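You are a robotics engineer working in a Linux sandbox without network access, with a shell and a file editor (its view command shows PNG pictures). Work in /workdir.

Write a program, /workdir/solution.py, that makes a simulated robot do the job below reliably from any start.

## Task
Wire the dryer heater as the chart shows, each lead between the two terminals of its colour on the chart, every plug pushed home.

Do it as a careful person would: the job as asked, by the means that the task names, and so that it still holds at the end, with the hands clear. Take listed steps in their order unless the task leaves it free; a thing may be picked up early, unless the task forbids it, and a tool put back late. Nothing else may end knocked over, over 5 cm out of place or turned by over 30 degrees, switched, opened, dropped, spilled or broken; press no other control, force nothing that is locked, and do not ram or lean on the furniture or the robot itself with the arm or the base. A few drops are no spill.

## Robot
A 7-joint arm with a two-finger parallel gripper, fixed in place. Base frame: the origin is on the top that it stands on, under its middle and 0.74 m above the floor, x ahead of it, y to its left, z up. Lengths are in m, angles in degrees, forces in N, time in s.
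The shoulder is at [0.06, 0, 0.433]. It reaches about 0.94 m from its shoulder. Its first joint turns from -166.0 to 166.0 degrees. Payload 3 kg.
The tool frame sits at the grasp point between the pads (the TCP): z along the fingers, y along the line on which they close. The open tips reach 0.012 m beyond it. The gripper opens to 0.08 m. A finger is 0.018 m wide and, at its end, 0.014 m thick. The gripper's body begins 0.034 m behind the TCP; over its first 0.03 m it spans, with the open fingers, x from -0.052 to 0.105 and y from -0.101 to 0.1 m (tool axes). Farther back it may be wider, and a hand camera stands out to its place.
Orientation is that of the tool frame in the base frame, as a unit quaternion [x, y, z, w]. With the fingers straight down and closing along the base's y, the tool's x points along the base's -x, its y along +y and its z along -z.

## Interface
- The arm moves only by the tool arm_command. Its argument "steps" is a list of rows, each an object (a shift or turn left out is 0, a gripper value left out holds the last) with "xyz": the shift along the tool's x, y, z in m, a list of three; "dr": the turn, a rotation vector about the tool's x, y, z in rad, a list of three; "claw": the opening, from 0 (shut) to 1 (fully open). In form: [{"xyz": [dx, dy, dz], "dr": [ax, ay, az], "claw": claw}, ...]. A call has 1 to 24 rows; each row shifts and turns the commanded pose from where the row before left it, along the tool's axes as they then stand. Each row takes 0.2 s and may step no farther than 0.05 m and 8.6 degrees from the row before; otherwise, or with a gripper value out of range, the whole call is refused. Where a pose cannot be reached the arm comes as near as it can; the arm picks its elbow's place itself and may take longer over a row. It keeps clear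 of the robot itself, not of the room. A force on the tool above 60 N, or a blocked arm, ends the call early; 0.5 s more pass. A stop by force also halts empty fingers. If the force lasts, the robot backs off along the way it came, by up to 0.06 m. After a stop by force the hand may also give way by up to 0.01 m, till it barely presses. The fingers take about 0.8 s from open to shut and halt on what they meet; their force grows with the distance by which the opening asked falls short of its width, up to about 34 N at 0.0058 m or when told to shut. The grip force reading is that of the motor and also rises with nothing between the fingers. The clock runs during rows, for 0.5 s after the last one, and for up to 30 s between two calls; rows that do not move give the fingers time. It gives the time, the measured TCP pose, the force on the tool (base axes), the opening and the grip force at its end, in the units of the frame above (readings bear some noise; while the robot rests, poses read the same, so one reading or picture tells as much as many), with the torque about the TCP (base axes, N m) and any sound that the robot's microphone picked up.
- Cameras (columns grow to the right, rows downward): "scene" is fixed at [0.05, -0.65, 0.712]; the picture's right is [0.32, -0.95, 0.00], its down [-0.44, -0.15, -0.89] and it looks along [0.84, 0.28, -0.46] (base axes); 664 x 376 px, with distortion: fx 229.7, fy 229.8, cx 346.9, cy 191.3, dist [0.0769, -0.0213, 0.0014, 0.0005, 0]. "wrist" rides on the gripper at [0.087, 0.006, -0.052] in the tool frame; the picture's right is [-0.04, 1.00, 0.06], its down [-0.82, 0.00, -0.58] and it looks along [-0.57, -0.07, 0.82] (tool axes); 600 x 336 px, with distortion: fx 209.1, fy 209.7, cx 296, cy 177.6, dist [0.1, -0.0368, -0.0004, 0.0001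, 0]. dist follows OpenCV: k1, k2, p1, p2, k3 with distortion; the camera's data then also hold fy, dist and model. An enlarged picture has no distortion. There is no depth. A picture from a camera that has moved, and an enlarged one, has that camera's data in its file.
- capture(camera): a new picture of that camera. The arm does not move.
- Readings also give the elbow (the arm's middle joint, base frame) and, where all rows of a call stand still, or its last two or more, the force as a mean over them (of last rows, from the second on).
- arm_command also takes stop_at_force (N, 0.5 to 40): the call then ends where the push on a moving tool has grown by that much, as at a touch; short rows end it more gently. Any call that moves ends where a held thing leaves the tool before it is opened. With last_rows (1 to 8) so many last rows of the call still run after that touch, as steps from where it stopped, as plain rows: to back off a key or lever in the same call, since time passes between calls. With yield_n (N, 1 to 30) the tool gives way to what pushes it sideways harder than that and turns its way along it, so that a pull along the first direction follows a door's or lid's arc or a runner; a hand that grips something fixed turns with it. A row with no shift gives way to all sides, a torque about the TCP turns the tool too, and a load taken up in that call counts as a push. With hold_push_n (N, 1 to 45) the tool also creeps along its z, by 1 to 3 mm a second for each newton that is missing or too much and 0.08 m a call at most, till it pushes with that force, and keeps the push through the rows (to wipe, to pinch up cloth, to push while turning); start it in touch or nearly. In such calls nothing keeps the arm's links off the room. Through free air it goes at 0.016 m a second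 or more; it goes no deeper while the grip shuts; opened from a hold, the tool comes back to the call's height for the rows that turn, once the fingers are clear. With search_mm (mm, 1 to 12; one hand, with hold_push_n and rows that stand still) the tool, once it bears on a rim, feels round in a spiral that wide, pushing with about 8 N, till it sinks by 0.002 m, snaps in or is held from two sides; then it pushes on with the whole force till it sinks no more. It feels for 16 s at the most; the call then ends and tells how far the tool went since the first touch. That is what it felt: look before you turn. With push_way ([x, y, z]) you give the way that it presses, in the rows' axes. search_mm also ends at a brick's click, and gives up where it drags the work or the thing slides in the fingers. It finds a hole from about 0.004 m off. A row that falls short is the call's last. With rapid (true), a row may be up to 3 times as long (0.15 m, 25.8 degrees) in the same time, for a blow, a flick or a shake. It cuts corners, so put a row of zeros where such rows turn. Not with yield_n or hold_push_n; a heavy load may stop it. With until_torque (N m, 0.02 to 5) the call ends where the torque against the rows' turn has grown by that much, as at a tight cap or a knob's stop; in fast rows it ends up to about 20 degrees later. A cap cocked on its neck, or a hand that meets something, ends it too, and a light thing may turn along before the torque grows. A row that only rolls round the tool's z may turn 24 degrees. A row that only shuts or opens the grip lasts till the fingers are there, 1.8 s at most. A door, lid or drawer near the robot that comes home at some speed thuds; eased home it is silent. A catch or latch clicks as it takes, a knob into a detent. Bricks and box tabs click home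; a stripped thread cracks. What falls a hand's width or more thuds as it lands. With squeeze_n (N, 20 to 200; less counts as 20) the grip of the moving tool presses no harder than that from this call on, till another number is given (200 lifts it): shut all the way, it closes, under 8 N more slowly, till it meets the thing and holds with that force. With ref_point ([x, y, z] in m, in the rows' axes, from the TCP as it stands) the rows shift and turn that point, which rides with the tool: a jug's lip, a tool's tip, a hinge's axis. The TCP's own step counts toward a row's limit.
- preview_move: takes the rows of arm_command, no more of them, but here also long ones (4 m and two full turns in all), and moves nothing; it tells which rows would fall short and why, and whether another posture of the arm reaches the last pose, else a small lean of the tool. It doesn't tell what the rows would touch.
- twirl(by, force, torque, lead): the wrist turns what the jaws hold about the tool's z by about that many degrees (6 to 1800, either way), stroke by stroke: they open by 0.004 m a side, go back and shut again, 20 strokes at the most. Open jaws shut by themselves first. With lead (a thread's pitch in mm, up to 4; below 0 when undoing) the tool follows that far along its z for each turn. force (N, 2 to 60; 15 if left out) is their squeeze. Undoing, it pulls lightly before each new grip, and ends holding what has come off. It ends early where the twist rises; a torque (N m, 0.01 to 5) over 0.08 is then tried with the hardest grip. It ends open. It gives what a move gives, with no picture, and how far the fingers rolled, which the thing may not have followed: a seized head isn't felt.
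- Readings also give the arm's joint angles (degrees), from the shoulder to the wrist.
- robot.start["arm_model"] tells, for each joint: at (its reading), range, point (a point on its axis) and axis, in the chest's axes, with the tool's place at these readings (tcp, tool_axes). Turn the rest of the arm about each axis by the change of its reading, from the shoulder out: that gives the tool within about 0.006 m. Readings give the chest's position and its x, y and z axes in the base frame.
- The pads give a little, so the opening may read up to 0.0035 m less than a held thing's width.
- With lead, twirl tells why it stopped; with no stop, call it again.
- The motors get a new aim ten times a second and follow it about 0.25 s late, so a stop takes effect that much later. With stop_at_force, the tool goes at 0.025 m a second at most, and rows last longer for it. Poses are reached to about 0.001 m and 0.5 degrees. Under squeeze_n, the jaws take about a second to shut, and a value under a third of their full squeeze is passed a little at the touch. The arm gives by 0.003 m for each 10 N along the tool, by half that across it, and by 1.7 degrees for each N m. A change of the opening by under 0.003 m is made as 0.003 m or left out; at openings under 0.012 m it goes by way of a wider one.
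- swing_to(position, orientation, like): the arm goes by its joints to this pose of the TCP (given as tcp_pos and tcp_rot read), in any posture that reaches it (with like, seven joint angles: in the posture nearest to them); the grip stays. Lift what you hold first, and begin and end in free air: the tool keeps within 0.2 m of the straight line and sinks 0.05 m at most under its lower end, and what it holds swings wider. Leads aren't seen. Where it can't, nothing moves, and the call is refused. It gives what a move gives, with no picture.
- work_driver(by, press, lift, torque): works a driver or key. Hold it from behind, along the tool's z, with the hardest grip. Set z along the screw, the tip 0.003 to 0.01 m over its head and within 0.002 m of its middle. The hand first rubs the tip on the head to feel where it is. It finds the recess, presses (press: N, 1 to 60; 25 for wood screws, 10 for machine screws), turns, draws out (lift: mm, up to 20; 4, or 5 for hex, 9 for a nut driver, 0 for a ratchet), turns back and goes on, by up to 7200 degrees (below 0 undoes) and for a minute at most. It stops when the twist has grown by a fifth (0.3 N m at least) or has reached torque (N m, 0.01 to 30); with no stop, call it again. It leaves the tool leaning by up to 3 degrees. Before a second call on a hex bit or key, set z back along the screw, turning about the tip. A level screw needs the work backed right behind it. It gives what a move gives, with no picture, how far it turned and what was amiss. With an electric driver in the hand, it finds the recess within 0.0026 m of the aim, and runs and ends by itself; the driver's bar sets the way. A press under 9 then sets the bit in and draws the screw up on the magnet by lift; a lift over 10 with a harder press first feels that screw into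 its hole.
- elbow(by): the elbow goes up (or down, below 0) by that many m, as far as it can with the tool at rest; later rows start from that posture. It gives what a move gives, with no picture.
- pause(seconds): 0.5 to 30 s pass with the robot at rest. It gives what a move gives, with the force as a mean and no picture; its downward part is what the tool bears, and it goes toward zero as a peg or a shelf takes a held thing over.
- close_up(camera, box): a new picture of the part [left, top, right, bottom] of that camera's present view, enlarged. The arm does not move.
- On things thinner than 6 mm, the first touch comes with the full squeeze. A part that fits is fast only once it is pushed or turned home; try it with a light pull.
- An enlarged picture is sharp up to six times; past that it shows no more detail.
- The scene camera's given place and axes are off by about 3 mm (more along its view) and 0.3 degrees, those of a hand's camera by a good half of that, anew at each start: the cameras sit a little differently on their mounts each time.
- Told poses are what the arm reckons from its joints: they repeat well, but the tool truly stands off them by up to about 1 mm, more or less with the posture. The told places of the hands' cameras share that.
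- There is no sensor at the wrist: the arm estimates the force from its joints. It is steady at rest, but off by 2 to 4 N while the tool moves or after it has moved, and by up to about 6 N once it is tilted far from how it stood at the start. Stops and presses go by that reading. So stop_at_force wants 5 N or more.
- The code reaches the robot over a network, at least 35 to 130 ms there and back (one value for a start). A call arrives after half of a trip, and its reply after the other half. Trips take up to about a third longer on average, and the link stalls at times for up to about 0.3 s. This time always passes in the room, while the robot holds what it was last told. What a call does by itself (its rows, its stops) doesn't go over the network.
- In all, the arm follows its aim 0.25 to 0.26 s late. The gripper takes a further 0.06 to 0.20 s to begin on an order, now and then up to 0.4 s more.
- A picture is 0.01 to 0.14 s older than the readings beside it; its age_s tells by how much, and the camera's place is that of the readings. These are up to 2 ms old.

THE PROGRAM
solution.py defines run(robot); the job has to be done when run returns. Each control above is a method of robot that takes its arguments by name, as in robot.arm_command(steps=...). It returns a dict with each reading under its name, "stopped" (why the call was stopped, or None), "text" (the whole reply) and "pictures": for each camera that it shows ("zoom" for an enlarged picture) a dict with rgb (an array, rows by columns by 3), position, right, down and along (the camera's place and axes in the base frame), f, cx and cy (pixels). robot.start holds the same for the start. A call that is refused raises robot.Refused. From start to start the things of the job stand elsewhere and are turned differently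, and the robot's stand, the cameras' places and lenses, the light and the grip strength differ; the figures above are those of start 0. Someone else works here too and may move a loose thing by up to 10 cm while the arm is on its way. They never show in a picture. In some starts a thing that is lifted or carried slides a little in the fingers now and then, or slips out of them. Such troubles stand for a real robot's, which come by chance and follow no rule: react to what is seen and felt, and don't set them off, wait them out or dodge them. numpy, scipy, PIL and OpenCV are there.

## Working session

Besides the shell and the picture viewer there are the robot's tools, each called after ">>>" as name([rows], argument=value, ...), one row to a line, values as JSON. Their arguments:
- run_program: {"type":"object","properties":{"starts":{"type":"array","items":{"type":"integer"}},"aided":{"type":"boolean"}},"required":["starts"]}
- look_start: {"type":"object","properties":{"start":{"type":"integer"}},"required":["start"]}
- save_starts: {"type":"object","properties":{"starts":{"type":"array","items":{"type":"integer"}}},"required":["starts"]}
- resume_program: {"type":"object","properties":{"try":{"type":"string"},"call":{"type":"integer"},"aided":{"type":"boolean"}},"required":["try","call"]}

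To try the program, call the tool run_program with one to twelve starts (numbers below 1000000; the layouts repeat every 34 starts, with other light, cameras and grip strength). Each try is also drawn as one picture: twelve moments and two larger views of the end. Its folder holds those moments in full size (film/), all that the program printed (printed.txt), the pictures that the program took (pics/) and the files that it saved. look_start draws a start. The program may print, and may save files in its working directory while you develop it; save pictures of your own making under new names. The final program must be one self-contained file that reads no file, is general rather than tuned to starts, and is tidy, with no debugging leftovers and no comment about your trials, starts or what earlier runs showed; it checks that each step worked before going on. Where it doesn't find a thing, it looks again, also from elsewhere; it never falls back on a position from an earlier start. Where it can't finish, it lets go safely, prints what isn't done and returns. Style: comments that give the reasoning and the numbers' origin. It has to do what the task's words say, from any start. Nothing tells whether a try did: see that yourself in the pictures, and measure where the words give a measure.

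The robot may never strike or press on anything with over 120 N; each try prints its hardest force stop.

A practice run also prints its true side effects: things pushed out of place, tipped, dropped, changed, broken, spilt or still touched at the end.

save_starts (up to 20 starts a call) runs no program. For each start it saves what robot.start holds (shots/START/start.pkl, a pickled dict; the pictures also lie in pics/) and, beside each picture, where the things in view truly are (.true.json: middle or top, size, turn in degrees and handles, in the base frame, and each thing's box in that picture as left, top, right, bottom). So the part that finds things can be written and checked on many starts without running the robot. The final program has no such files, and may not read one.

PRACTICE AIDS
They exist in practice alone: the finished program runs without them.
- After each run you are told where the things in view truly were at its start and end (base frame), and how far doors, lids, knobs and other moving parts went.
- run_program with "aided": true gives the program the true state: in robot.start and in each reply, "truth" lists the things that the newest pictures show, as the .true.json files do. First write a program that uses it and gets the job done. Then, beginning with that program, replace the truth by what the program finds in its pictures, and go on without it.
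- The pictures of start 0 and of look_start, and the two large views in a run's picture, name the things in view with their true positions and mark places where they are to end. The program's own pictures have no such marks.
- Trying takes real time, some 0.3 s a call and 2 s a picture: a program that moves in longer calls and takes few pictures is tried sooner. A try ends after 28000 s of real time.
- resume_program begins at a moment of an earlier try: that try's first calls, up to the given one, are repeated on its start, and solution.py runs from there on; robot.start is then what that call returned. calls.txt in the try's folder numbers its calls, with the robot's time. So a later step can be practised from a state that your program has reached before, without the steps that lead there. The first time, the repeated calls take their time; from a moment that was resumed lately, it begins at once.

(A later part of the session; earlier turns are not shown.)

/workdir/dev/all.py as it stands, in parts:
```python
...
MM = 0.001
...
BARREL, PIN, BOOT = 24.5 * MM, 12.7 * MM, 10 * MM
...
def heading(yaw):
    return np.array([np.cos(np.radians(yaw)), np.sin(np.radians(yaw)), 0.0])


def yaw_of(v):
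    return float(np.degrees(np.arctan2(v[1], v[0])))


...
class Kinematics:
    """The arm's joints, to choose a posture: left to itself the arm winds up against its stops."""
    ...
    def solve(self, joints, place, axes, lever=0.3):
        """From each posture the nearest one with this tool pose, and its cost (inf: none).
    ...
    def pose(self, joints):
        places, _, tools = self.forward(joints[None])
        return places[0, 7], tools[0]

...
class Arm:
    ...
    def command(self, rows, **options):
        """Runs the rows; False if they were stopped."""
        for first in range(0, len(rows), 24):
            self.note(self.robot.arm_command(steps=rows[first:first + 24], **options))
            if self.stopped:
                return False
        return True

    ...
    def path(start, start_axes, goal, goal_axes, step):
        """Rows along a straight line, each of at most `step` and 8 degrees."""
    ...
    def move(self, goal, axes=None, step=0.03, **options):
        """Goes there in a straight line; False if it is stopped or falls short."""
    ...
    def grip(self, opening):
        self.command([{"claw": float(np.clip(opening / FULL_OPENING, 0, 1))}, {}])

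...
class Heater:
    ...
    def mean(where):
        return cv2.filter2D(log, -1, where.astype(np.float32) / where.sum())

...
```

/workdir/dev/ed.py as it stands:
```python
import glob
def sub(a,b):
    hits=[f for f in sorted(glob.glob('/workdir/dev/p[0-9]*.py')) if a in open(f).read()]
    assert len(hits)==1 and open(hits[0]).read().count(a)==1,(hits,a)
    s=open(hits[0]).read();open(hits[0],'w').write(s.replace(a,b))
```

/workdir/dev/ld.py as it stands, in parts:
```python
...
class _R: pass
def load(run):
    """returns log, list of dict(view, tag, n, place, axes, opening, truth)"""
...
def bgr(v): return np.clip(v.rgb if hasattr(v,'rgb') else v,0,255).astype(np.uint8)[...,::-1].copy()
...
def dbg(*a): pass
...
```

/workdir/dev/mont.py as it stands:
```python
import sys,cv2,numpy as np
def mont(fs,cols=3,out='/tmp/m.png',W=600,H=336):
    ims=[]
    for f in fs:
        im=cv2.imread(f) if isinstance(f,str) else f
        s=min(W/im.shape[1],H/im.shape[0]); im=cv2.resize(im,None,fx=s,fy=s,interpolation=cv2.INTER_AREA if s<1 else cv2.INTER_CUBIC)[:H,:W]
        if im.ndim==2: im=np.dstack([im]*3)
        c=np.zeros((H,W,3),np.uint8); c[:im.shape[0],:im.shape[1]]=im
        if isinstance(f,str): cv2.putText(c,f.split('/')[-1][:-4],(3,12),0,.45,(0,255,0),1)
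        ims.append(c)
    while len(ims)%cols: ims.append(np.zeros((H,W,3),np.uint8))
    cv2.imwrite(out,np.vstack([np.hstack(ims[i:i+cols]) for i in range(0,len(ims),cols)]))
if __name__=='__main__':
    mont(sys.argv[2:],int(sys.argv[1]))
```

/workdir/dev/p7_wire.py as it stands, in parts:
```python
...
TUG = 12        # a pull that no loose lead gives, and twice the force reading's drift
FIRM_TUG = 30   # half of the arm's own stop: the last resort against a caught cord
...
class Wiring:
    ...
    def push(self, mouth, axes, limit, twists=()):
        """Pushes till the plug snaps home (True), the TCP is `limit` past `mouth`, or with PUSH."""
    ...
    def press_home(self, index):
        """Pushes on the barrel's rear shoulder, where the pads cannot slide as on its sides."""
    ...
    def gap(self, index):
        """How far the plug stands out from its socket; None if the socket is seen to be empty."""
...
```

>>> run_program(starts=[204,205,209,210,212,213,216,217,218,219,220,223])

```text
start 204: the program ran to its end; ended at 966 s after 684 calls; force stops 0; side effects: none; picture: runs/044_start204/film.png
truly, at the start (base frame, m): yellow lead middle [0.259, -0.015, 0.002]; yellow plug middle [0.264, 0.086, 0.005], turned -19.0 degrees; yellow plug middle [0.317, 0.068, 0.005], turned -19.0 degrees; black lead middle [0.474, -0.097, 0.004]; black plug middle [0.427, -0.004, 0.005], turned 16.0 degrees; black plug middle [0.48, 0.0, 0.006], turned 13.0 degrees; red lead middle [0.543, -0.042, 0.002]; red plug middle [0.573, 0.055, 0.005], turned -30.0 degrees; red plug middle [0.619, 0.024, 0.005], turned -33.0 degrees; blue lead middle [0.637, -0.085, 0.002]; blue plug middle [0.673, 0.01, 0.005], turned -36.0 degrees; blue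 plug middle [0.718, -0.023, 0.005], turned -36.0 degrees
truly, at the end (base frame, m): yellow lead middle [0.568, 0.007, 0.024]; yellow plug middle [0.636, 0.079, 0.042], turned -3.0 degrees; yellow plug middle [0.506, 0.086, 0.042], turned -2.0 degrees; black lead middle [0.467, 0.0, 0.023]; black plug middle [0.39, 0.092, 0.042], turned -3.0 degrees; black plug middle [0.554, 0.083, 0.042], turned -4.0 degrees; red lead middle [0.439, 0.0, 0.025]; red plug middle [0.472, 0.088, 0.042], turned -4.0 degrees; red plug middle [0.423, 0.09, 0.042], turned -3.0 degrees; blue lead middle [0.622, -0.015, 0.022]; blue plug middle [0.587, 0.082, 0.042], turned -3.0 degrees; blue plug middle [0.669, 0.077, 0.041], turned -3.0 degrees; wiring chart middle [0.435, 0.327, 0.135], turned -7.0 degrees
All eight plugs are home.
rounds 12
real 985 cpu 45

start 205: the program ran to its end; ended at 1359 s after 925 calls; force stops 0; side effects: none; picture: runs/044_start205/film.png
truly, at the start (base frame, m): yellow lead middle [0.336, -0.263, 0.0]; yellow plug middle [0.339, -0.161, 0.004], turned -17.0 degrees; yellow plug middle [0.392, -0.177, 0.004], turned -17.0 degrees; black lead middle [0.38, -0.134, 0.006]; black plug middle [0.385, -0.033, 0.004], turned -18.0 degrees; black plug middle [0.438, -0.051, 0.004], turned -18.0 degrees; red lead middle [0.46, -0.165, 0.001]; red plug middle [0.492, -0.068, 0.004], turned -34.0 degrees; red plug middle [0.538, -0.099, 0.004], turned -34.0 degrees; blue lead middle [0.776, -0.103, 0.001]; blue plug middle [0.731, -0.011, 0.004], turned 10.0 degrees; blue plug middle [0.786, 0.0, 0.004], turned 10.0 degrees
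truly, at the end (base frame, m): yellow lead middle [0.51, -0.123, 0.021]; yellow plug middle [0.456, -0.023, 0.042], turned -8.0 degrees; yellow plug middle [0.59, -0.043, 0.042], turned -9.0 degrees; black lead middle [0.429, -0.025, 0.076]; black plug middle [0.337, -0.005, 0.042], turned -8.0 degrees; black plug middle [0.506, -0.03, 0.042], turned -9.0 degrees; red lead middle [0.362, -0.101, 0.051]; red plug middle [0.371, -0.01, 0.042], turned -9.0 degrees; red plug middle [0.421, -0.018, 0.042], turned -9.0 degrees; blue lead middle [0.568, -0.136, 0.022]; blue plug middle [0.54, -0.035, 0.042], turned -8.0 degrees; blue plug middle [0.625, -0.048, 0.042], turned -8.0 degrees; wiring chart middle [0.596, 0.222, 0.142], turned -20.0 degrees
All eight plugs are home.
rounds 15
real 1623 cpu 91

start 209: the program ran to its end; ended at 842 s after 604 calls; force stops 0; side effects: none; picture: runs/044_start209/film.png
truly, at the start (base frame, m): yellow lead middle [0.465, 0.598, -0.004]; yellow plug middle [0.554, 0.549, 0.0], turned -135.0 degrees; yellow plug middle [0.515, 0.509, 0.0], turned -135.0 degrees; black lead middle [0.359, 0.549, -0.004]; black plug middle [0.442, 0.488, 0.0], turned -142.0 degrees; black plug middle [0.398, 0.454, 0.0], turned -142.0 degrees; red lead middle [0.245, 0.437, -0.003]; red plug middle [0.344, 0.41, 0.0], turned -120.0 degrees; red plug middle [0.316, 0.362, 0.0], turned -120.0 degrees; blue lead middle [0.185, 0.398, -0.003]; blue plug middle [0.218, 0.305, 0.0], turned -178.0 degrees; blue plug middle [0.162, 0.293, 0.0], turned -178.0 degrees
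truly, at the end (base frame, m): yellow lead middle [0.316, 0.391, 0.025]; yellow plug middle [0.323, 0.286, 0.038], turned -136.0 degrees; yellow plug middle [0.422, 0.384, 0.038], turned -135.0 degrees; black lead middle [0.386, 0.472, 0.018]; black plug middle [0.51, 0.471, 0.038], turned -135.0 degrees; black plug middle [0.385, 0.348, 0.038], turned -136.0 degrees; red lead middle [0.404, 0.482, 0.024]; red plug middle [0.483, 0.447, 0.038], turned -136.0 degrees; red plug middle [0.447, 0.41, 0.039], turned -135.0 degrees; blue lead middle [0.263, 0.362, 0.018]; blue plug middle [0.36, 0.323, 0.038], turned -135.0 degrees; blue plug middle [0.297, 0.262, 0.038], turned -135.0 degrees
All eight plugs are home.
rounds 11
real 836 cpu 40

start 210: the program ran to its end; ended at 684 s after 527 calls; force stops 0; side effects: none; picture: runs/044_start210/film.png
truly, at the start (base frame, m): yellow lead middle [0.222, -0.1, -0.002]; yellow plug middle [0.217, 0.002, 0.001], turned -13.0 degrees; yellow plug middle [0.271, -0.011, 0.001], turned -13.0 degrees; black lead middle [0.422, -0.011, -0.002]; black plug middle [0.339, 0.048, 0.001], turned 39.0 degrees; black plug middle [0.383, 0.083, 0.001], turned 38.0 degrees; red lead middle [0.484, -0.059, -0.001]; red plug middle [0.475, 0.042, 0.001], turned -8.0 degrees; red plug middle [0.53, 0.032, 0.001], turned -13.0 degrees; blue lead middle [0.666, -0.015, -0.002]; blue plug middle [0.648, 0.085, 0.001], turned -6.0 degrees; blue plug middle [0.704, 0.08, 0.001], turned -6.0 degrees; wiring chart middle [0.329, 0.354, 0.131], turned 12.0 degrees
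truly, at the end (base frame, m): yellow lead middle [0.518, 0.064, 0.028]; yellow plug middle [0.566, 0.156, 0.038], turned 12.0 degrees; yellow plug middle [0.434, 0.127, 0.039], turned 13.0 degrees; black lead middle [0.419, 0.034, 0.018]; black plug middle [0.317, 0.101, 0.038], turned 13.0 degrees; black plug middle [0.482, 0.138, 0.039], turned 12.0 degrees; red lead middle [0.398, 0.021, 0.019]; red plug middle [0.35, 0.109, 0.039], turned 13.0 degrees; red plug middle [0.4, 0.118, 0.039], turned 13.0 degrees; blue lead middle [0.578, 0.061, 0.019]; blue plug middle [0.517, 0.145, 0.039], turned 12.0 degrees; blue plug middle [0.6, 0.163, 0.039], turned 12.0 degrees; wiring chart middle [0.329, 0.354, 0.131], turned 12.0 degrees
All eight plugs are home.
rounds 9
real 675 cpu 32

start 212: the program ran to its end; ended at 894 s after 604 calls; force stops 0; side effects: none; picture: runs/044_start212/film.png
truly, at the start (base frame, m): yellow lead middle [0.297, 0.001, -0.005]; yellow plug middle [0.314, 0.101, -0.002], turned -26.0 degrees; yellow plug middle [0.365, 0.077, -0.002], turned -26.0 degrees; black lead middle [0.497, -0.024, -0.005]; black plug middle [0.468, 0.075, -0.002], turned 0.0 degrees; black plug middle [0.524, 0.075, -0.002], turned 0.0 degrees; red lead middle [0.584, -0.054, -0.005]; red plug middle [0.558, 0.045, -0.002], turned -2.0 degrees; red plug middle [0.614, 0.044, -0.002], turned -2.0 degrees; blue lead middle [0.83, 0.092, -0.005]; blue plug middle [0.753, 0.16, -0.002], turned 32.0 degrees; blue plug middle [0.801, 0.19, -0.002], turned 32.0 degrees; wiring chart middle [0.574, 0.351, 0.123], turned 0.0 degrees
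truly, at the end (base frame, m): yellow lead middle [0.574, 0.052, 0.023]; yellow plug middle [0.634, 0.136, 0.036], turned 5.0 degrees; yellow plug middle [0.499, 0.124, 0.036], turned 5.0 degrees; black lead middle [0.466, 0.046, 0.023]; black plug middle [0.549, 0.129, 0.036], turned 4.0 degrees; black plug middle [0.379, 0.113, 0.036], turned 5.0 degrees; red lead middle [0.432, 0.024, 0.017]; red plug middle [0.414, 0.117, 0.036], turned 5.0 degrees; red plug middle [0.464, 0.121, 0.036], turned 5.0 degrees; blue lead middle [0.635, 0.04, 0.016]; blue plug middle [0.584, 0.132, 0.036], turned 5.0 degrees; blue plug middle [0.669, 0.139, 0.036], turned 5.0 degrees; wiring chart middle [0.574, 0.351, 0.123], turned 0.0 degrees
All eight plugs are home.
rounds 11
real 907 cpu 42

start 213: the program ran to its end; ended at 998 s after 717 calls; force stops 0; side effects: none; picture: runs/044_start213/film.png
truly, at the start (base frame, m): yellow lead middle [0.206, -0.025, -0.002]; yellow plug middle [0.217, 0.077, 0.001], turned 7.0 degrees; black lead middle [0.235, -0.013, -0.002]; black plug middle [0.277, 0.085, 0.0], turned -36.0 degrees; black plug middle [0.318, 0.041, 0.0], turned -38.0 degrees; red lead middle [0.54, -0.037, -0.001]; red plug middle [0.495, 0.054, 0.0], turned 6.0 degrees; red plug middle [0.55, 0.06, 0.0], turned 6.0 degrees; blue lead middle [0.537, -0.114, -0.003]; blue plug middle [0.508, -0.016, 0.0], turned 1.0 degrees; blue plug middle [0.564, -0.015, 0.0], turned 1.0 degrees
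truly, at the end (base frame, m): yellow lead middle [0.494, 0.037, 0.024]; yellow plug middle [0.413, 0.125, 0.038], turned 1.0 degrees; yellow plug middle [0.55, 0.127, 0.038], turned 1.0 degrees; black lead middle [0.381, 0.038, 0.021]; black plug middle [0.293, 0.123, 0.038], turned 1.0 degrees; black plug middle [0.464, 0.126, 0.038], turned 1.0 degrees; red lead middle [0.359, 0.041, 0.015]; red plug middle [0.378, 0.124, 0.038], turned 0.0 degrees; red plug middle [0.328, 0.124, 0.038], turned 1.0 degrees; blue lead middle [0.544, 0.032, 0.018]; blue plug middle [0.499, 0.126, 0.038], turned 1.0 degrees; blue plug middle [0.585, 0.128, 0.038], turned 1.0 degrees; wiring chart middle [0.359, 0.399, 0.125], turned 18.0 degrees
All eight plugs are home.
rounds 13
real 1000 cpu 61

start 216: the program ran to its end; ended at 681 s after 449 calls; force stops 0; side effects: none; picture: runs/044_start216/film.png
truly, at the start (base frame, m): yellow lead middle [0.289, 0.189, -0.005]; yellow plug middle [0.23, 0.272, -0.002], turned 20.0 degrees; yellow plug middle [0.282, 0.291, -0.002], turned 20.0 degrees; black lead middle [0.3, 0.381, -0.005]; black plug middle [0.199, 0.372, -0.002], turned 80.0 degrees; black plug middle [0.208, 0.427, -0.002], turned 79.0 degrees; red lead middle [0.334, 0.464, -0.005]; red plug middle [0.253, 0.525, -0.002], turned 37.0 degrees; red plug middle [0.298, 0.558, -0.002], turned 36.0 degrees; blue lead middle [0.469, 0.574, -0.005]; blue plug middle [0.367, 0.57, -0.002], turned 76.0 degrees; blue plug middle [0.38, 0.624, -0.002], turned 76.0 degrees; wiring chart middle [-0.009, 0.693, 0.132], turned 62.0 degrees
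truly, at the end (base frame, m): yellow lead middle [0.304, 0.488, 0.023]; yellow plug middle [0.274, 0.587, 0.035], turned 56.0 degrees; yellow plug middle [0.201, 0.476, 0.035], turned 57.0 degrees; black lead middle [0.256, 0.398, 0.015]; black plug middle [0.136, 0.377, 0.035], turned 57.0 degrees; black plug middle [0.228, 0.517, 0.035], turned 56.0 degrees; red lead middle [0.247, 0.372, 0.016]; red plug middle [0.155, 0.405, 0.035], turned 57.0 degrees; red plug middle [0.182, 0.447, 0.035], turned 57.0 degrees; blue lead middle [0.349, 0.527, 0.019]; blue plug middle [0.247, 0.546, 0.035], turned 57.0 degrees; blue plug middle [0.293, 0.616, 0.035], turned 57.0 degrees; wiring chart middle [-0.009, 0.693, 0.132], turned 62.0 degrees
All eight plugs are home.
rounds 9
real 654 cpu 33

start 217: the program ran to its end; ended at 830 s after 556 calls; force stops 0; side effects: none; picture: runs/044_start217/film.png
truly, at the start (base frame, m): yellow lead middle [0.339, -0.004, 0.001]; yellow plug middle [0.281, 0.079, 0.004], turned 20.0 degrees; yellow plug middle [0.333, 0.096, 0.004], turned 20.0 degrees; black lead middle [0.333, 0.108, 0.001]; black plug middle [0.351, 0.208, 0.004], turned -26.0 degrees; black plug middle [0.401, 0.183, 0.004], turned -26.0 degrees; red lead middle [0.535, 0.11, 0.001]; red plug middle [0.469, 0.187, 0.004], turned 24.0 degrees; red plug middle [0.52, 0.21, 0.004], turned 24.0 degrees; blue lead middle [0.651, 0.078, 0.001]; blue plug middle [0.679, 0.176, 0.004], turned -32.0 degrees; blue plug middle [0.726, 0.146, 0.004], turned -32.0 degrees
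truly, at the end (base frame, m): yellow lead middle [0.536, 0.154, 0.024]; yellow plug middle [0.46, 0.237, 0.04], turned 7.0 degrees; yellow plug middle [0.588, 0.254, 0.04], turned 7.0 degrees; black lead middle [0.443, 0.147, 0.027]; black plug middle [0.346, 0.224, 0.04], turned 7.0 degrees; black plug middle [0.508, 0.244, 0.04], turned 7.0 degrees; red lead middle [0.415, 0.136, 0.021]; red plug middle [0.379, 0.227, 0.04], turned 7.0 degrees; red plug middle [0.427, 0.233, 0.04], turned 7.0 degrees; blue lead middle [0.591, 0.159, 0.021]; blue plug middle [0.541, 0.248, 0.04], turned 7.0 degrees; blue plug middle [0.621, 0.258, 0.04], turned 7.0 degrees; wiring chart middle [0.5, 0.551, 0.128], turned 9.0 degrees
All eight plugs are home.
rounds 11
real 810 cpu 38

start 218: the program ran to its end; ended at 1281 s after 904 calls; force stops 0; side effects: none; picture: runs/044_start218/film.png
truly, at the start (base frame, m): yellow lead middle [0.668, 0.193, -0.001]; yellow plug middle [0.707, 0.098, 0.002], turned -173.0 degrees; yellow plug middle [0.651, 0.091, 0.002], turned -173.0 degrees; black lead middle [0.61, 0.048, -0.001]; black plug middle [0.664, -0.04, 0.002], turned -164.0 degrees; black plug middle [0.61, -0.055, 0.002], turned -164.0 degrees; red lead middle [0.442, 0.039, 0.0]; red plug middle [0.513, -0.036, 0.002], turned -152.0 degrees; red plug middle [0.464, -0.06, 0.002], turned -154.0 degrees; blue lead middle [0.367, 0.063, 0.0]; blue plug middle [0.366, -0.035, 0.002], turned 160.0 degrees; blue plug middle [0.313, -0.03, 0.002], turned 165.0 degrees
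truly, at the end (base frame, m): yellow lead middle [0.479, -0.005, 0.027]; yellow plug middle [0.405, -0.078, 0.042], turned -179.0 degrees; yellow plug middle [0.545, -0.071, 0.042], turned -177.0 degrees; black lead middle [0.556, -0.047, 0.056]; black plug middle [0.67, -0.064, 0.042], turned -177.0 degrees; black plug middle [0.493, -0.074, 0.042], turned 3.0 degrees; red lead middle [0.603, 0.013, 0.023]; red plug middle [0.634, -0.067, 0.041], turned -177.0 degrees; red plug middle [0.582, -0.07, 0.042], turned -178.0 degrees; blue lead middle [0.403, 0.016, 0.023]; blue plug middle [0.457, -0.075, 0.042], turned -177.0 degrees; blue plug middle [0.369, -0.08, 0.042], turned -177.0 degrees; wiring chart middle [0.42, -0.35, 0.134], turned 165.0 degrees
All eight plugs are home.
rounds 16
real 1476 cpu 72

start 219: the program ran to its end; ended at 978 s after 665 calls; force stops 0; side effects: none; picture: runs/044_start219/film.png
truly, at the start (base frame, m): yellow lead middle [0.361, 0.131, -0.007]; yellow plug middle [0.259, 0.139, -0.004], turned 70.0 degrees; yellow plug middle [0.279, 0.191, -0.004], turned 70.0 degrees; black lead middle [0.473, 0.207, -0.007]; black plug middle [0.374, 0.231, -0.004], turned 60.0 degrees; black plug middle [0.402, 0.28, -0.004], turned 60.0 degrees; red lead middle [0.53, 0.292, -0.007]; red plug middle [0.462, 0.369, -0.004], turned 25.0 degrees; red plug middle [0.513, 0.393, -0.004], turned 25.0 degrees; blue lead middle [0.599, 0.388, -0.007]; blue plug middle [0.545, 0.475, -0.004], turned 16.0 degrees; blue plug middle [0.599, 0.491, -0.004], turned 16.0 degrees
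truly, at the end (base frame, m): yellow lead middle [0.467, 0.316, 0.019]; yellow plug middle [0.479, 0.418, 0.034], turned 33.0 degrees; yellow plug middle [0.366, 0.342, 0.034], turned 34.0 degrees; black lead middle [0.385, 0.249, 0.013]; black plug middle [0.265, 0.274, 0.034], turned 34.0 degrees; black plug middle [0.407, 0.37, 0.034], turned 33.0 degrees; red lead middle [0.368, 0.229, 0.015]; red plug middle [0.294, 0.294, 0.034], turned 34.0 degrees; red plug middle [0.336, 0.323, 0.034], turned 34.0 degrees; blue lead middle [0.522, 0.343, 0.02]; blue plug middle [0.508, 0.438, 0.035], turned 34.0 degrees; blue plug middle [0.437, 0.39, 0.034], turned 34.0 degrees
All eight plugs are home.
rounds 12
real 1005 cpu 38

start 220: the program ran to its end; ended at 821 s after 545 calls; force stops 0; side effects: none; picture: runs/044_start220/film.png
truly, at the start (base frame, m): yellow lead middle [0.244, 0.228, -0.003]; yellow plug middle [0.16, 0.286, 0.0], turned 39.0 degrees; yellow plug middle [0.203, 0.322, 0.0], turned 39.0 degrees; black lead middle [0.338, 0.294, -0.003]; black plug middle [0.253, 0.351, 0.0], turned 40.0 degrees; black plug middle [0.296, 0.387, 0.0], turned 40.0 degrees; red lead middle [0.445, 0.386, -0.003]; red plug middle [0.376, 0.461, 0.0], turned 27.0 degrees; red plug middle [0.426, 0.486, 0.0], turned 27.0 degrees; blue lead middle [0.556, 0.521, -0.003]; blue plug middle [0.455, 0.541, 0.0], turned 63.0 degrees; blue plug middle [0.481, 0.591, 0.0], turned 63.0 degrees; wiring chart middle [0.068, 0.572, 0.127], turned 60.0 degrees
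truly, at the end (base frame, m): yellow lead middle [0.386, 0.413, 0.023]; yellow plug middle [0.273, 0.424, 0.038], turned 49.0 degrees; yellow plug middle [0.363, 0.527, 0.038], turned 50.0 degrees; black lead middle [0.316, 0.342, 0.019]; black plug middle [0.192, 0.334, 0.038], turned 50.0 degrees; black plug middle [0.305, 0.463, 0.039], turned 47.0 degrees; red lead middle [0.299, 0.318, 0.024]; red plug middle [0.249, 0.399, 0.038], turned 48.0 degrees; red plug middle [0.215, 0.361, 0.038], turned 50.0 degrees; blue lead middle [0.428, 0.459, 0.018]; blue plug middle [0.329, 0.49, 0.038], turned 49.0 degrees; blue plug middle [0.385, 0.554, 0.038], turned 49.0 degrees; wiring chart middle [0.068, 0.572, 0.127], turned 60.0 degrees
All eight plugs are home.
rounds 12
real 837 cpu 45

start 223: the program ran to its end; ended at 765 s after 547 calls; force stops 0; side effects: none; picture: runs/044_start223/film.png
truly, at the start (base frame, m): yellow lead middle [0.111, -0.247, 0.002]; yellow plug middle [0.166, -0.161, 0.005], turned -49.0 degrees; yellow plug middle [0.203, -0.204, 0.005], turned -49.0 degrees; black lead middle [0.221, -0.402, 0.004]; black plug middle [0.287, -0.325, 0.005], turned -57.0 degrees; black plug middle [0.32, -0.372, 0.006], turned -60.0 degrees; red lead middle [0.3, -0.378, 0.002]; red plug middle [0.374, -0.308, 0.005], turned -62.0 degrees; red plug middle [0.4, -0.357, 0.005], turned -63.0 degrees; blue lead middle [0.55, -0.47, 0.002]; blue plug middle [0.541, -0.369, 0.005], turned -11.0 degrees; blue plug middle [0.596, -0.379, 0.005], turned -11.0 degrees; wiring chart middle [0.623, -0.132, 0.137], turned -52.0 degrees
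truly, at the end (base frame, m): yellow lead middle [0.381, -0.344, 0.03]; yellow plug middle [0.481, -0.322, 0.042], turned -38.0 degrees; yellow plug middle [0.376, -0.24, 0.042], turned -37.0 degrees; black lead middle [0.349, -0.225, 0.091]; black plug middle [0.283, -0.168, 0.042], turned -38.0 degrees; black plug middle [0.415, -0.271, 0.042], turned -38.0 degrees; red lead middle [0.271, -0.278, 0.023]; red plug middle [0.31, -0.189, 0.042], turned -38.0 degrees; red plug middle [0.349, -0.219, 0.042], turned -38.0 degrees; blue lead middle [0.416, -0.392, 0.023]; blue plug middle [0.442, -0.292, 0.042], turned -38.0 degrees; blue plug middle [0.508, -0.343, 0.042], turned -38.0 degrees; wiring chart middle [0.623, -0.132, 0.137], turned -52.0 degrees
All eight plugs are home.
rounds 9
real 873 cpu 37
```

```bash
cd /workdir; dev/ty runs/044_* | cut -c1-260; for r in runs/044_*; do echo -n "$(grep -c '^PUSH.*snap' $r/dbg.txt)/$(grep -c BACKSTOP $r/dbg.txt)/$(grep -c ' pop' $r/dbg.txt) "; done
```

```text
== 044_start204
 @169 yellow [-196 -60] s-30 l10 c-2.02 z5.2 y48 p-0.8 0.81 B -30 0 0.0 T-1.3 -6.5 G10.0 ENTER 7 [0.5 1.2 -0.3] SEARCH [0.6 1.6 -0.6] it sank and LAY [-178 -150] 82 S |
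== 044_start205
 @144 black [-73 -48] s-30 l10 c-2.23 z4.6 y28 p-1.0 0.90 FAILED S |
 @266 red [17 -54] s10 l10 c1.42 z5 y-24 p-3.1 0.66 B 10 10 0.0 T-1.1 -6.2 G9.7 ENTER 2 [-1 -5 0.2] SEARCH [0.1 2.1 -1.2] it sank and LAY [30 -150] 0 HELD BACK stopped in row 4: the force on the tool changed by SNAG 0 SN
 @440 red [-107 -134] c0.66 z4.8 y14 p0.0 0.73 T-1.1 -5.9 G10.1 ENTER 2 [-0.6 3.3 -0.2] PUSH 14.1 29N snap SNAG 0 SNAG 0.1 S |
 @515 red [-6 -97] s20 l10 c-2.66 z5.2 y-65 p0.0 0.76 B 20 0 0.0 T-1 -6.3 G9.9 ENTER 3 [-0.3 1.5 -0.4] SEARCH [0.2 2.9 -0.4] it sank and LAY [13 -150] -80 S |
 @675 yellow [8 -253] c-2.83 z5.1 y116 p0.0 0.76 T-1 -6.1 G10.1 ENTER 4 [-0.3 4.5 -0.3] PUSH 14.5 34N snap SNAG 0 SNAG 0.1 SNAG -0.1 SNAG 0.18 SNAG -0.18 S S |
== 044_start209
== 044_start210
== 044_start212
== 044_start213
 @385 black [-131 -144] d55 l-20 c0.10 GUESS C B 0 -20 0.0 T-1.6 -3.2 G2.5 LAY [-43 -164] -81 S |
== 044_start216
== 044_start217
== 044_start218
 @678 black [-43 -88] d145 s140 l12 c2.39 cl1.25 GUESS C B 140 12 0.44 T23 -8.6 G3.0 LAY [-110 -126] 42 S |
 @712 black [-36 -131] d75 c0.44 GUESS C T25.6 -8.0 G3.0 LAY [-88 -204] -89 S |
 @761 black [11 -162] l-4 c-1.89 z5.6 y-149 p-0.4 0.82 T-1 -6.6 G10.9 ENTER 5 [0.1 5.8 0] PUSH 14.5 22N snap SNAG 0 |
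 CHECK snap g1:-3.9 0.69 . g3:-6.1 0.62 !850 stopped in row 2: the held thing left the tool; the comman PRESS 0.0119 PUSH -8.9 54N set() . . . . . . S END None 16 |
== 044_start219
 @498 blue [-154 -145] s-10 c-2.92 z5.8 y69 p0.0 0.78 B -10 10 0.0 T-0.9 -6.6 G10.2 ENTER 8 [0.1 6.3 -0.3] PUSH 20.5 27N set() PRESS 0.0066 PUSH 4.5 15N set() PULL 0.0102 0.0102 None LAY [-133 -199] 104 S |
== 044_start220
 @264 red [104 -89] s10 l10 c-2.48 z5.2 y-56 p0.9 0.80 FAILED S |
== 044_start223
 @160 red [17 -72] c1.32 cl0.50 z5.9 y-15 p-0.5 0.52 B 10 0 0.2 T-1 -6.9 G9.9 ENTER 2 [-0.1 3.5 0.2] PUSH 13.1 30N snap SNAG 0 S |
8/0/0 8/0/0 8/0/0 8/0/0 8/0/0 8/0/0 8/0/0 8/1/0 8/0/0 8/0/0 8/2/0 8/0/0 
```

```bash
cd /workdir; cat > dev/line <<'EOF'
#!/usr/bin/env python3
# stdin: "start x y x y ..." in mm; prints how far each plug is from the line through the others
import sys,numpy as np
for l in sys.stdin:
    v=[int(t) for t in l.split()];P=np.array(v[1:],float).reshape(-1,2);d=[]
    for k in range(len(P)):
        Q=np.delete(P,k,0);d.append(abs((P[k]-Q.mean(0))@np.linalg.svd(Q-Q.mean(0))[2][1]))
    print(v[0],len(P),'%.1f'%max(d),end=' | ')
EOF
chmod +x dev/line; dev/line <<'EOF'
204 636 79 506 86 390 92 554 83 472 88 423 90 587 82 669 77
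205 456 -23 590 -43 337 -5 506 -30 371 -10 421 -18 540 -35 625 -48
209 323 286 422 384 510 471 385 348 483 447 447 410 360 323 297 262
210 566 156 434 127 317 101 482 138 350 109 400 118 517 145 600 163
218 405 -78 545 -71 670 -64 493 -74 634 -67 582 -70 457 -75 369 -80
219 479 418 366 342 265 274 407 370 294 294 336 323 508 438 437 390
220 273 424 363 527 192 334 305 463 249 399 215 361 329 490 385 554
EOF
echo; for r in 218 220; do grep -B4 BACKSTOP runs/044_start$r/dbg.txt | grep arm_c | tr -s ' ' | cut -c1-130; done; awk '/ENTER 8/{f=1} f{print; n++} n>42{exit}' runs/044_start219/dbg.txt | grep -v "^  push" | tr -s ' ' | cut -c1-80
```

```text
204 8 0.5 | 205 8 0.5 | 209 8 1.7 | 210 8 1.6 | 218 8 1.3 | 219 8 0.8 | 220 8 1.5 | 
 #366 arm_c 2 548.4 [0.4595, 0.5407, 0.0068] [-2.2, -1.6, 4.2] 0.0106 [50, 63, 3, 86, -6, 30, -96] 
 #368 arm_c 3 549.9 [0.4676, 0.5359, 0.0069] [-2.6, -1.2, 2.9] 0.0106 [49, 63, 3, 86, -6, 30, -96] stopped in row 2: the force on 
 #446 arm_c 2 676.6 [0.345, 0.333, 0.0114] [-3.1, 1.0, 1.0] 0.0102 [47, 43, 0, 137, -14, -1, -107] 
 #448 arm_c 3 678.7 [0.3644, 0.331, 0.0136] [-6.5, 3.7, 1.0] 0.0102 [43, 43, 1, 135, -15, 0, -109] stopped in row 3: the force on 
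ENTER 8 [ 0.1 6.3 -0.3]
 #528 arm_c 3 776.9 [0.5163, 0.4256, 0.0422] [-2.4, -4.6, 0.9] 0.0102 [14, 57, 2
 #529 arm_c 3 778.1 [0.5159, 0.426, 0.0422] [-0.3, -8.9, 0.8] 0.0102 [14, 57, 25
 #530 arm_c 3 779.3 [0.5155, 0.4268, 0.0422] [-0.9, -12.8, 1.3] 0.0102 [14, 57, 
 #531 arm_c 3 780.4 [0.5149, 0.4275, 0.0422] [0.9, -17.8, 3.6] 0.0102 [15, 57, 2
 #532 arm_c 3 781.6 [0.5145, 0.4283, 0.0422] [5.1, -21.6, 2.3] 0.0102 [15, 57, 2
 #533 arm_c 3 782.8 [0.5144, 0.4284, 0.0421] [5.6, -26.7, 5.1] 0.0102 [15, 57, 2
 #534 arm_c 3 784.0 [0.5128, 0.4307, 0.042] [7.3, -27.7, 3.4] 0.0102 [16, 57, 25
 #535 arm_c 3 785.2 [0.5116, 0.4326, 0.0418] [7.7, -28.4, 4.1] 0.0102 [16, 57, 2
 #536 arm_c 3 786.4 [0.5096, 0.4355, 0.0417] [7.0, -27.3, 3.8] 0.0102 [16, 57, 2
 #537 arm_c 3 787.6 [0.5084, 0.4373, 0.042] [6.4, -28.6, 4.8] 0.0102 [16, 57, 25
PUSH 20.5 27N set()
 #538 arm_c 2 788.6 [0.5084, 0.4373, 0.042] [0.9, -15.7, 3.3] 0.0102 [16, 57, 25
 #539 arm_c 2 790.2 [0.5084, 0.4372, 0.0419] [-1.5, -0.4, -0.9] 0.0201 [16, 57, 
 #540 arm_c 4 792.3 [0.5274, 0.4106, 0.0384] [0.9, -0.8, -0.3] 0.0201 [21, 55, 1
 #541 arm_c 1 793.2 [0.5303, 0.4045, 0.0389] [-1.9, -0.1, -1.1] 0.0201 [21, 54, 
 #542 arm_c 2 794.4 [0.5303, 0.4044, 0.0389] [-2.0, -0.3, -1.0] 0.0066 [21, 54, 
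PRESS 0.0066
 #543 arm_c 3 795.6 [0.5286, 0.4072, 0.0388] [-1.8, 0.1, -1.0] 0.0066 [22, 54, 1
 #544 arm_c 3 796.8 [0.5267, 0.4091, 0.0388] [-0.5, -0.6, 0.1] 0.0066 [22, 54, 1
 #545 arm_c 3 798.5 [0.5258, 0.4108, 0.0385] [1.6, -4.9, 0.0] 0.0059 [22, 54, 17
 #546 arm_c 3 799.6 [0.526, 0.4109, 0.0385] [2.8, -10.3, 0.8] 0.0059 [22, 54, 17
 #547 arm_c 3 801.3 [0.5214, 0.4174, 0.0388] [0.5, -1.4, -1.9] 0.0158 [23, 55, 1
 #548 arm_c 3 802.5 [0.5217, 0.4169, 0.0389] [3.2, -7.4, -0.8] 0.0106 [23, 54, 1
 #549 arm_c 3 803.8 [0.5216, 0.417, 0.0388] [2.5, -12.3, 0.4] 0.0106 [23, 55, 17
```

```bash
cd /workdir; python3 - <<'E'
import sys;sys.path.insert(0,'dev')
from ld import *
ims=[]
for r in (205,218,223):
    L,V=load(f'044_start{r}')
    ims.append(bgr([v for v in V if v['tag']=='survey'][-1]['view']))
    if r==218: ims.append(bgr([v for v in V if v['n']<850][-1]['view']))
mont(ims,2)
E
dev/rg 044_start218 846 853 | grep -v push
```

```text
GAP 3 [ 0.2 -6.1 0. ] 0.62
#848 arm_c 2 1205.3 [0.5809 -0.0412 0.1226] [2.4 -0.1 -1.3] 0.0201 [-2 30 -1 130 2 19 80]
#849 arm_c 8 1208.9 [0.5803 -0.0302 0.0469] [1.0 1.1 0.9] 0.0205 [-1 42 -1 126 3 12 81]
#850 arm_c 2 1210.5 [0.5805 -0.0306 0.0471] [4.0 1.5 0.1] 0.0119 [-1 42 -1 126 3 11 81] stopped in row 2: the held thing left the tool; the commanded 
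PRESS 0.0119
#851 arm_c 3 1211.7 [0.5819 -0.0321 0.0473] [4.3 4.9 -1.2] 0.0079 [-1 42 -1 125 3 11 80]
#852 arm_c 3 1213.4 [0.5819 -0.0343 0.0475] [4.4 6.2 -1.3] 0.0056 [-2 42 0 125 3 11 80]
#853 arm_c 3 1214.6 [0.5818 -0.0347 0.0471] [3.4 11.8 -1.1] 0.0056 [-2 42 0 125 3 11 80]
```

View /tmp/m.png

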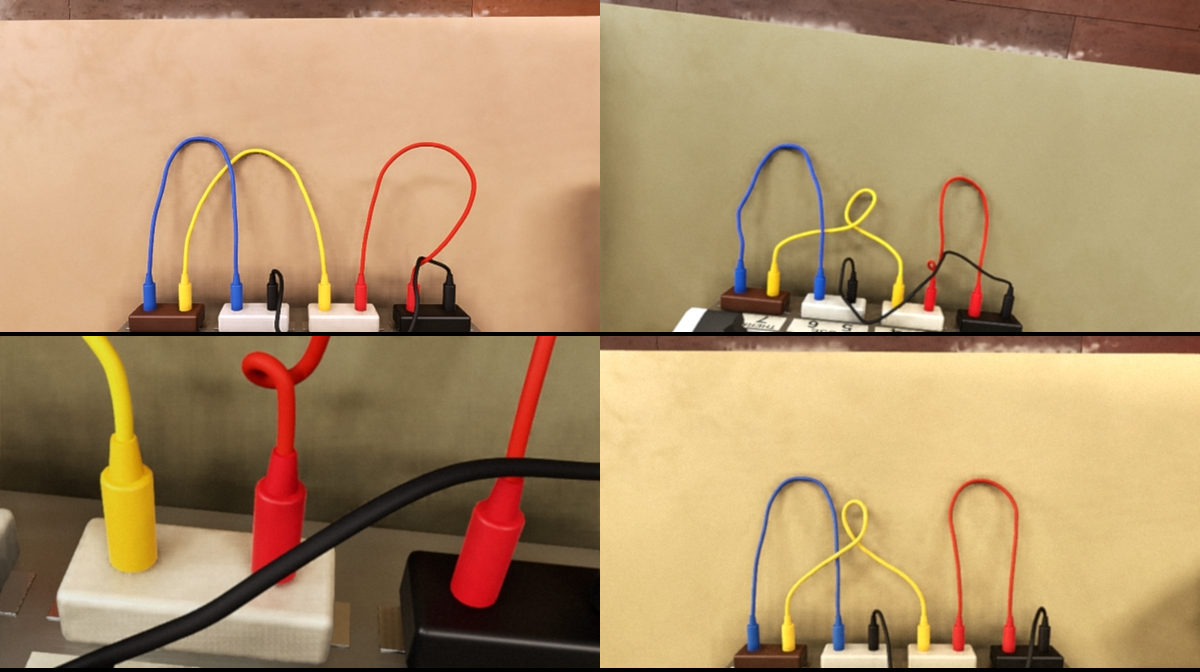

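```bash
cd /workdir/dev; python3 - <<'EOF'
from ed import sub
sub('''            arm.move(back, step=0.01, stop_at_force=TUG)
''','''            arm.move(back, step=0.01, stop_at_force=FIRM_TUG)
''')
sub('''FIRM_TUG = 30   # half of the arm's own stop: the last resort against a caught cord''','''FIRM_TUG = 30   # half of the arm's own stop, for sliding free of a cord''')
sub('''    def push(self, mouth, axes, limit, twists=()):''','''    def push(self, mouth, axes, limit):''')
sub('''            # The arm and the pads give, so each millimetre adds about 2 N.
            rows = [{"xyz": (way * MM).tolist()}]
            arm.command(rows * 3 if force < 33 else
                        rows + [{"dr": (way * np.radians(twist)).tolist()} for twist in twists])
''','''            arm.command(ahead * 3 if force < 33 else ahead + twists)
''')
sub('''        way = axes.T @ inward
        for _ in range(30):
''','''        way = axes.T @ inward
        # The arm and the pads give, so each millimetre adds about 2 N.
        ahead = [{"xyz": (way * MM).tolist()}]
        # Twisted to and fro, a tight plug goes in with a third less force.
        twists = [{"dr": (way * np.radians(by)).tolist()} for by in (3, 3, -3, -3, -3, -3, 3, 3)]
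        for _ in range(30):
''')
sub('''        # Twisted to and fro, a tight plug goes in with a third less force.
        if not (self.push(mouth, axes, PIN + 6 * MM, twists=(3, 3, -3, -3, -3, -3, 3, 3))
                or self.press_home(index)):
''','''        if not (self.push(mouth, axes, PIN + 6 * MM) or self.press_home(index)):
''')
sub('''        """Pushes on the barrel's rear shoulder, where the pads cannot slide as on its sides."""''','''        """Pushes a plug by its boot, where the barrel stops the pads sliding; True if it snaps."""''')
sub('''        if not arm.move(home - heater.inward * (PIN + 2 * MM), axes, step=0.01, stop_at_force=TUG):
            return False
        arm.grip(6 * MM)
''','''        if not arm.move(home - heater.inward * 0.8 * BOOT, axes, step=0.01, stop_at_force=FIRM_TUG):
            return False
        arm.grip(0)
''')
EOF
cd ..; cat > /tmp/x.py <<'EOF'

_push=Wiring.push; _n=[0]
def _p(s,mouth,axes,limit):
    if limit>PIN:
        _n[0]+=1
        if _n[0]%2: s.arm.command([{"xyz": (axes.T @ s.heater.inward * MM).tolist()}]*6)
        return False
    r=_push(s,mouth,axes,limit)
    return r
Wiring.push=_p
_ls=Wiring.leave_socket
def _l(s):
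    _ls(s)
    if len(s.heater.seated)==2:
        k=min(s.heater.seated); s.gap(k); s.press_home(k); _ls(s)
Wiring.leave_socket=_l
ROUNDS=6
EOF
dev/mkres 044_start219 "[]" "$(cat /tmp/x.py)"
```

```text
(no output)
```

>>> resume_program(try="044_start219", call=1)

```text
start 219: the program ran to its end; ended at 537 s after 339 calls; force stops 3, the hardest at 112 N; side effects: none; picture: runs/045_start219/film.png
truly, at the start (base frame, m): yellow lead middle [0.361, 0.131, -0.007]; yellow plug middle [0.259, 0.139, -0.004], turned 70.0 degrees; yellow plug middle [0.279, 0.191, -0.004], turned 70.0 degrees; black lead middle [0.473, 0.207, -0.007]; black plug middle [0.374, 0.231, -0.004], turned 60.0 degrees; black plug middle [0.402, 0.28, -0.004], turned 60.0 degrees; red lead middle [0.53, 0.292, -0.007]; red plug middle [0.462, 0.369, -0.004], turned 25.0 degrees; red plug middle [0.513, 0.393, -0.004], turned 25.0 degrees; blue lead middle [0.599, 0.388, -0.007]; blue plug middle [0.545, 0.475, -0.004], turned 16.0 degrees; blue plug middle [0.599, 0.491, -0.004], turned 16.0 degrees
truly, at the end (base frame, m): yellow lead middle [0.389, 0.212, 0.005]; yellow plug middle [0.264, 0.147, -0.004], turned 104.0 degrees; yellow plug middle [0.366, 0.342, 0.034], turned 34.0 degrees; black lead middle [0.385, 0.249, 0.015]; black plug middle [0.265, 0.275, 0.034], turned 34.0 degrees; black plug middle [0.408, 0.37, 0.034], turned 33.0 degrees; red lead middle [0.368, 0.228, 0.015]; red plug middle [0.294, 0.294, 0.034], turned 34.0 degrees; red plug middle [0.336, 0.323, 0.034], turned 34.0 degrees; blue lead middle [0.599, 0.388, -0.007]; blue plug middle [0.545, 0.475, -0.004], turned 16.0 degrees; blue plug middle [0.599, 0.491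, -0.004], turned 16.0 degrees
Stopped because 6 moves were not enough. Terminals still to be wired: [6, 7, 8]
rounds 6
real 579 cpu 23
```

```bash
cd /workdir; dev/tx -v runs/045_start219 | cut -c1-330
```

```text
== 045_start219
 @5 black [-27 -86] c2.00 z5.6 y27 p0.1 0.87 T-0.9 -6.5 G10.2 VIA 112 ENTER 5 [0.2 7.9 0.1] PRESS 0.0046 PUSH -5.1 18N snap S |
 @52 black [-70 -112] s-10 c-2.94 z6.1 y52 p0.1 0.85 B -10 0 0.0 T-0.9 -6.9 G10.2 ENTER 1 [-0 6.5 0.5] PRESS 0.0053 PUSH -2.3 24N snap g1:-1.9 0.73 PRESS 0.0043 !119 stopped in row 3: the force on the tool passed its limit a !125 stopped in row 7: the force on the tool passed its limit a !131 stopped in row 8: the force on the t
 @150 red [66 -79] d37 c2.09 CORD 1 -2 0.79 T-0.9 -4.5 G2.3 LAY [43 -195] 0 S |
 @182 red [29 -146] c0.57 z6.1 y23 p-0.2 0.75 T-1.1 -7.2 G10.2 ENTER 2 [0 7.5 0.3] PRESS 0.005 PUSH -3.8 19N snap S |
 @231 red [80 -111] s-10 c-2.68 z6.3 y-68 p-0.3 0.72 B 10 0 0.0 T-0.9 -7.2 G10.2 ENTER 3 [-0.3 -0.2 0.4] SEARCH [0.2 8 0.8] it sank and PRESS 0.005 PUSH -3.7 17N snap S |
 @276 yellow [-176 -94] s-20 c2.23 z5.6 y36 p0.8 0.84 B -20 0 0.0 T-0.7 -6.2 G10.2 ENTER 4 [0.1 8.2 0] PRESS 0.0046 PUSH -4.0 15N snap S END None 6 |
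```

```bash
cd /workdir; dev/rg 045_start219 110 142 | cut -c1-130 | grep -v "^travel"; grep -h "passed its limit" runs/0{24,25,29,30,38,40,41,43,44}_*/dbg.txt | cut -c1-60
```

```text
#110 arm_c 3 167.7 [0.2821 0.2485 0.0385] [10.2 -19.1 2.7] 0.0043 [27 38 5 142 -102 3 10]
push -7.5 21.6 [ 0.2 -0.8] set()
#111 arm_c 3 168.9 [0.2821 0.2487 0.0386] [14.5 -26.0 3.7] 0.0043 [27 38 5 142 -101 4 10]
push -7.4 29.7 [ 0.3 -0.7] set()
#112 arm_c 3 170.1 [0.2819 0.249 0.0387] [17.0 -31.1 4.7] 0.0043 [28 38 5 142 -101 4 10]
push -7.0 35.3 [ 0.3 -0.6] set()
#113 arm_c 9 172.6 [0.2795 0.2521 0.0384] [11.2 -29.0 2.9] 0.005 [43 38 -7 141 -102 -3 16]
push -3.1 30.4 [-0. -0.9] set()
#114 arm_c 3 173.8 [0.2795 0.2521 0.0384] [16.0 -35.8 5.7] 0.005 [43 38 -7 141 -101 -3 16]
push -3.1 38.7 [-0. -0.9] set()
#115 arm_c 9 176.1 [0.2777 0.2549 0.0377] [20.2 -31.2 -4.0] 0.0059 [43 39 -7 140 -105 -4 19]
push 0.2 37.2 [ 0. -1.6] set()
#116 arm_c 9 178.5 [0.2774 0.2548 0.0386] [15.2 -31.2 0.2] 0.0059 [40 38 -4 140 -103 -2 17]
push 0.3 34.4 [-0.3 -0.7] set()
#117 arm_c 9 180.9 [0.2774 0.2549 0.0386] [15.2 -33.5 1.3] 0.0059 [42 38 -6 140 -104 -4 18]
push 0.4 36.3 [-0.2 -0.7] set()
#118 arm_c 9 183.3 [0.2774 0.2549 0.0389] [13.1 -40.6 4.1] 0.0059 [44 39 -8 140 -104 -4 20]
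push 0.4 41.1 [-0.2 -0.4] set()
#119 arm_c 9 184.5 [0.2778 0.2546 0.039] [2.0 -4.2 3.5] 0.0059 [55 41 -18 137 -106 -12 25] stopped in row 3: passed its limit at 1
push -0.1 4.6 [-0. -0.3] set()
#120 arm_c 3 185.7 [0.2776 0.2545 0.0388] [5.4 -9.3 -0.2] 0.0059 [55 41 -18 137 -106 -12 25]
push -0.1 10.7 [-0.3 -0.5] set()
#121 arm_c 3 186.8 [0.2778 0.2547 0.0384] [16.4 -24.8 2.2] 0.0059 [55 41 -18 137 -106 -13 25]
push -0.0 29.7 [ 0. -0.9] set()
#122 arm_c 3 188.0 [0.2783 0.2551 0.0383] [16.3 -30.5 0.1] 0.0059 [55 41 -18 137 -106 -13 25]
push 0.1 34.4 [ 0.7 -1. ] set()
#123 arm_c 9 190.4 [0.2781 0.255 0.0384] [18.5 -37.9 -1.8] 0.0059 [55 41 -17 137 -108 -12 27]
push 0.1 41.8 [ 0.4 -0.9] set()
#124 arm_c 9 192.8 [0.2775 0.2551 0.0384] [13.8 -32.4 -0.8] 0.0059 [44 38 -9 143 -87 -5 1]
push 0.5 34.6 [-0. -0.9] set()
#125 arm_c 9 194.7 [0.2767 0.254 0.0378] [2.0 -2.9 -2.0] 0.0059 [53 39 -16 147 -72 -11 -9] stopped in row 7: passed its limit at 8
push 0.0 3.5 [-1.3 -1.5] set()
#126 arm_c 3 196.0 [0.2767 0.2541 0.0379] [4.6 -10.5 -0.6] 0.0059 [52 38 -15 147 -72 -10 -9]
push 0.1 11.3 [-1.2 -1.4] set()
#127 arm_c 3 197.2 [0.2768 0.2541 0.0379] [7.0 -16.5 0.7] 0.0059 [52 38 -15 147 -72 -10 -9]
push 0.0 17.6 [-1.2 -1.4] set()
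#128 arm_c 3 198.3 [0.2767 0.2542 0.0379] [11.9 -23.6 0.4] 0.0059 [52 38 -15 147 -72 -10 -9]
push 0.2 26.2 [-1.2 -1.4] set()
#129 arm_c 3 199.5 [0.2769 0.2545 0.0381] [15.5 -30.5 1.0] 0.0059 [52 38 -15 147 -72 -10 -9]
push 0.3 34.0 [-0.8 -1.2] set()
#130 arm_c 9 202.1 [0.2772 0.255 0.0384] [12.6 -34.1 0.0] 0.0059 [42 38 -6 143 -91 -4 6]
push 0.6 35.4 [-0.3 -0.9] set()
#131 arm_c 9 204.2 [0.2768 0.2546 0.0385] [-3.8 -0.1 0.5] 0.0059 [68 42 -28 149 -61 -21 -13] stopped in row 8: passed its limit at
push 0.5 -2.0 [-0.9 -0.8] set()
#132 arm_c 3 205.4 [0.2767 0.2545 0.0386] [2.9 -9.7 0.0] 0.0059 [68 42 -27 150 -60 -20 -13]
push 0.4 9.7 [-1. -0.7] set()
#133 arm_c 3 206.6 [0.2764 0.2546 0.0385] [6.0 -15.5 0.4] 0.0059 [68 42 -27 150 -61 -20 -13]
push 0.7 16.2 [-1.2 -0.8] set()
#134 arm_c 3 207.8 [0.2764 0.2546 0.0386] [12.2 -21.5 1.4] 0.0056 [68 42 -27 150 -61 -20 -13]
push 0.7 24.7 [-1.2 -0.7] set()
#135 arm_c 3 209.0 [0.2764 0.2546 0.0386] [16.2 -31.3 4.5] 0.0056 [68 42 -27 150 -61 -20 -13]
push 0.7 35.0 [-1.2 -0.7] set()
#136 arm_c 9 211.3 [0.2767 0.255 0.0388] [13.2 -37.5 3.1] 0.0059 [30 38 4 141 -110 3 23]
push 0.9 38.5 [-0.7 -0.5] set()
#137 arm_c 9 213.7 [0.2766 0.255 0.039] [17.5 -40.5 7.0] 0.0059 [35 38 0 140 -113 0 28]
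PUSH 0.9 39N set()
#138 arm_c 2 214.7 [0.2766 0.2549 0.0388] [2.1 -3.4 1.4] 0.0059 [34 38 0 139 -114 0 29]
#139 arm_c 2 216.5 [0.2766 0.2548 0.0388] [-0.1 -1.7 -1.5] 0.0201 [34 38 0 139 -114 0 28]
#140 arm_c 2 218.4 [0.276 0.2557 0.0711] [-0.4 0.8 -2.4] 0.0201 [45 32 -9 145 -100 -5 16]
#141 arm_c 2 220.0 [0.2761 0.2558 0.0711] [-0.3 0.8 -2.3] 0.0795 [45 32 -9 145 -100 -5 17]
#142 arm_c 2 222.4 [0.2764 0.2558 0.1175] [0.8 -0.4 -2.2] 0.0795 [31 19 4 158 -65 1 -20]
   #1262 swing 0 1613.7 [0.3745, -0.2272, 0.0589] [-11.8, 15
HELD BACK the force on the tool passed its limit at 69 N (th
   #1384 swing 0 1760.6 [0.4345, -0.1785, 0.0565] [-23.7, 6.
HELD BACK the force on the tool passed its limit at 66 N (th
   #1608 swing 0 2046.9 [0.5186, -0.144, 0.0433] [1.6, -0.1,
```

```bash
cd /workdir; cat > dev/t_twist.py <<'E'
import sys;sys.path.insert(0,'/workdir/dev')
from ld import *
import re
r=_R();r.start=pickle.load(open('/workdir/runs/044_start219/log.pkl','rb'))[0]['reply'];K=Kinematics(r.start)
def trav(j,deg=6):
    p,a=K.pose(j);w=heading(yaw_of(-a[:,0]))
    return max(abs(K.solve(j[None],p,Rotation.from_rotvec(w*np.radians(s*deg)).as_matrix()@a)[0][0]-j).max() for s in (-1,1))
allp=[]
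for f in sorted(glob.glob('/workdir/runs/0[2-4]*/dbg.txt')):
    if int(f.split('/')[-2][:3])<26: continue
    last=None;inp=False;out=[]
    for l in open(f):
        m=re.match(r' +#(\d+) arm_c (\d+) \S+ \[.*?\] \[(.*?)\] \S+ (\[.*?\])',l)
        if l.startswith('ENTER') and last is not None: allp.append(trav(last))
        if m:
            j=np.array(eval(m[4]),float)
            if inp and m[2]=='9': out.append((last,abs(j-last).max()))
            last=j
        inp=l.startswith('  push')
    if out: print(f.split('/')[-2],len(out),out[0][0],'model %.0f'%trav(out[0][0]),'seen',max(o[1] for o in out))
print(len(allp),np.percentile(allp,[10,25,50,60,70,80,90,97]))
E
python3 dev/t_twist.py
```

```text
Traceback (most recent call last):
  File "/workdir/dev/t_twist.py", line 4, in <module>
    r=_R();r.start=pickle.load(open('/workdir/runs/044_start219/log.pkl','rb'))[0]['reply'];K=Kinematics(r.start)
      ^^
NameError: name '_R' is not defined
```

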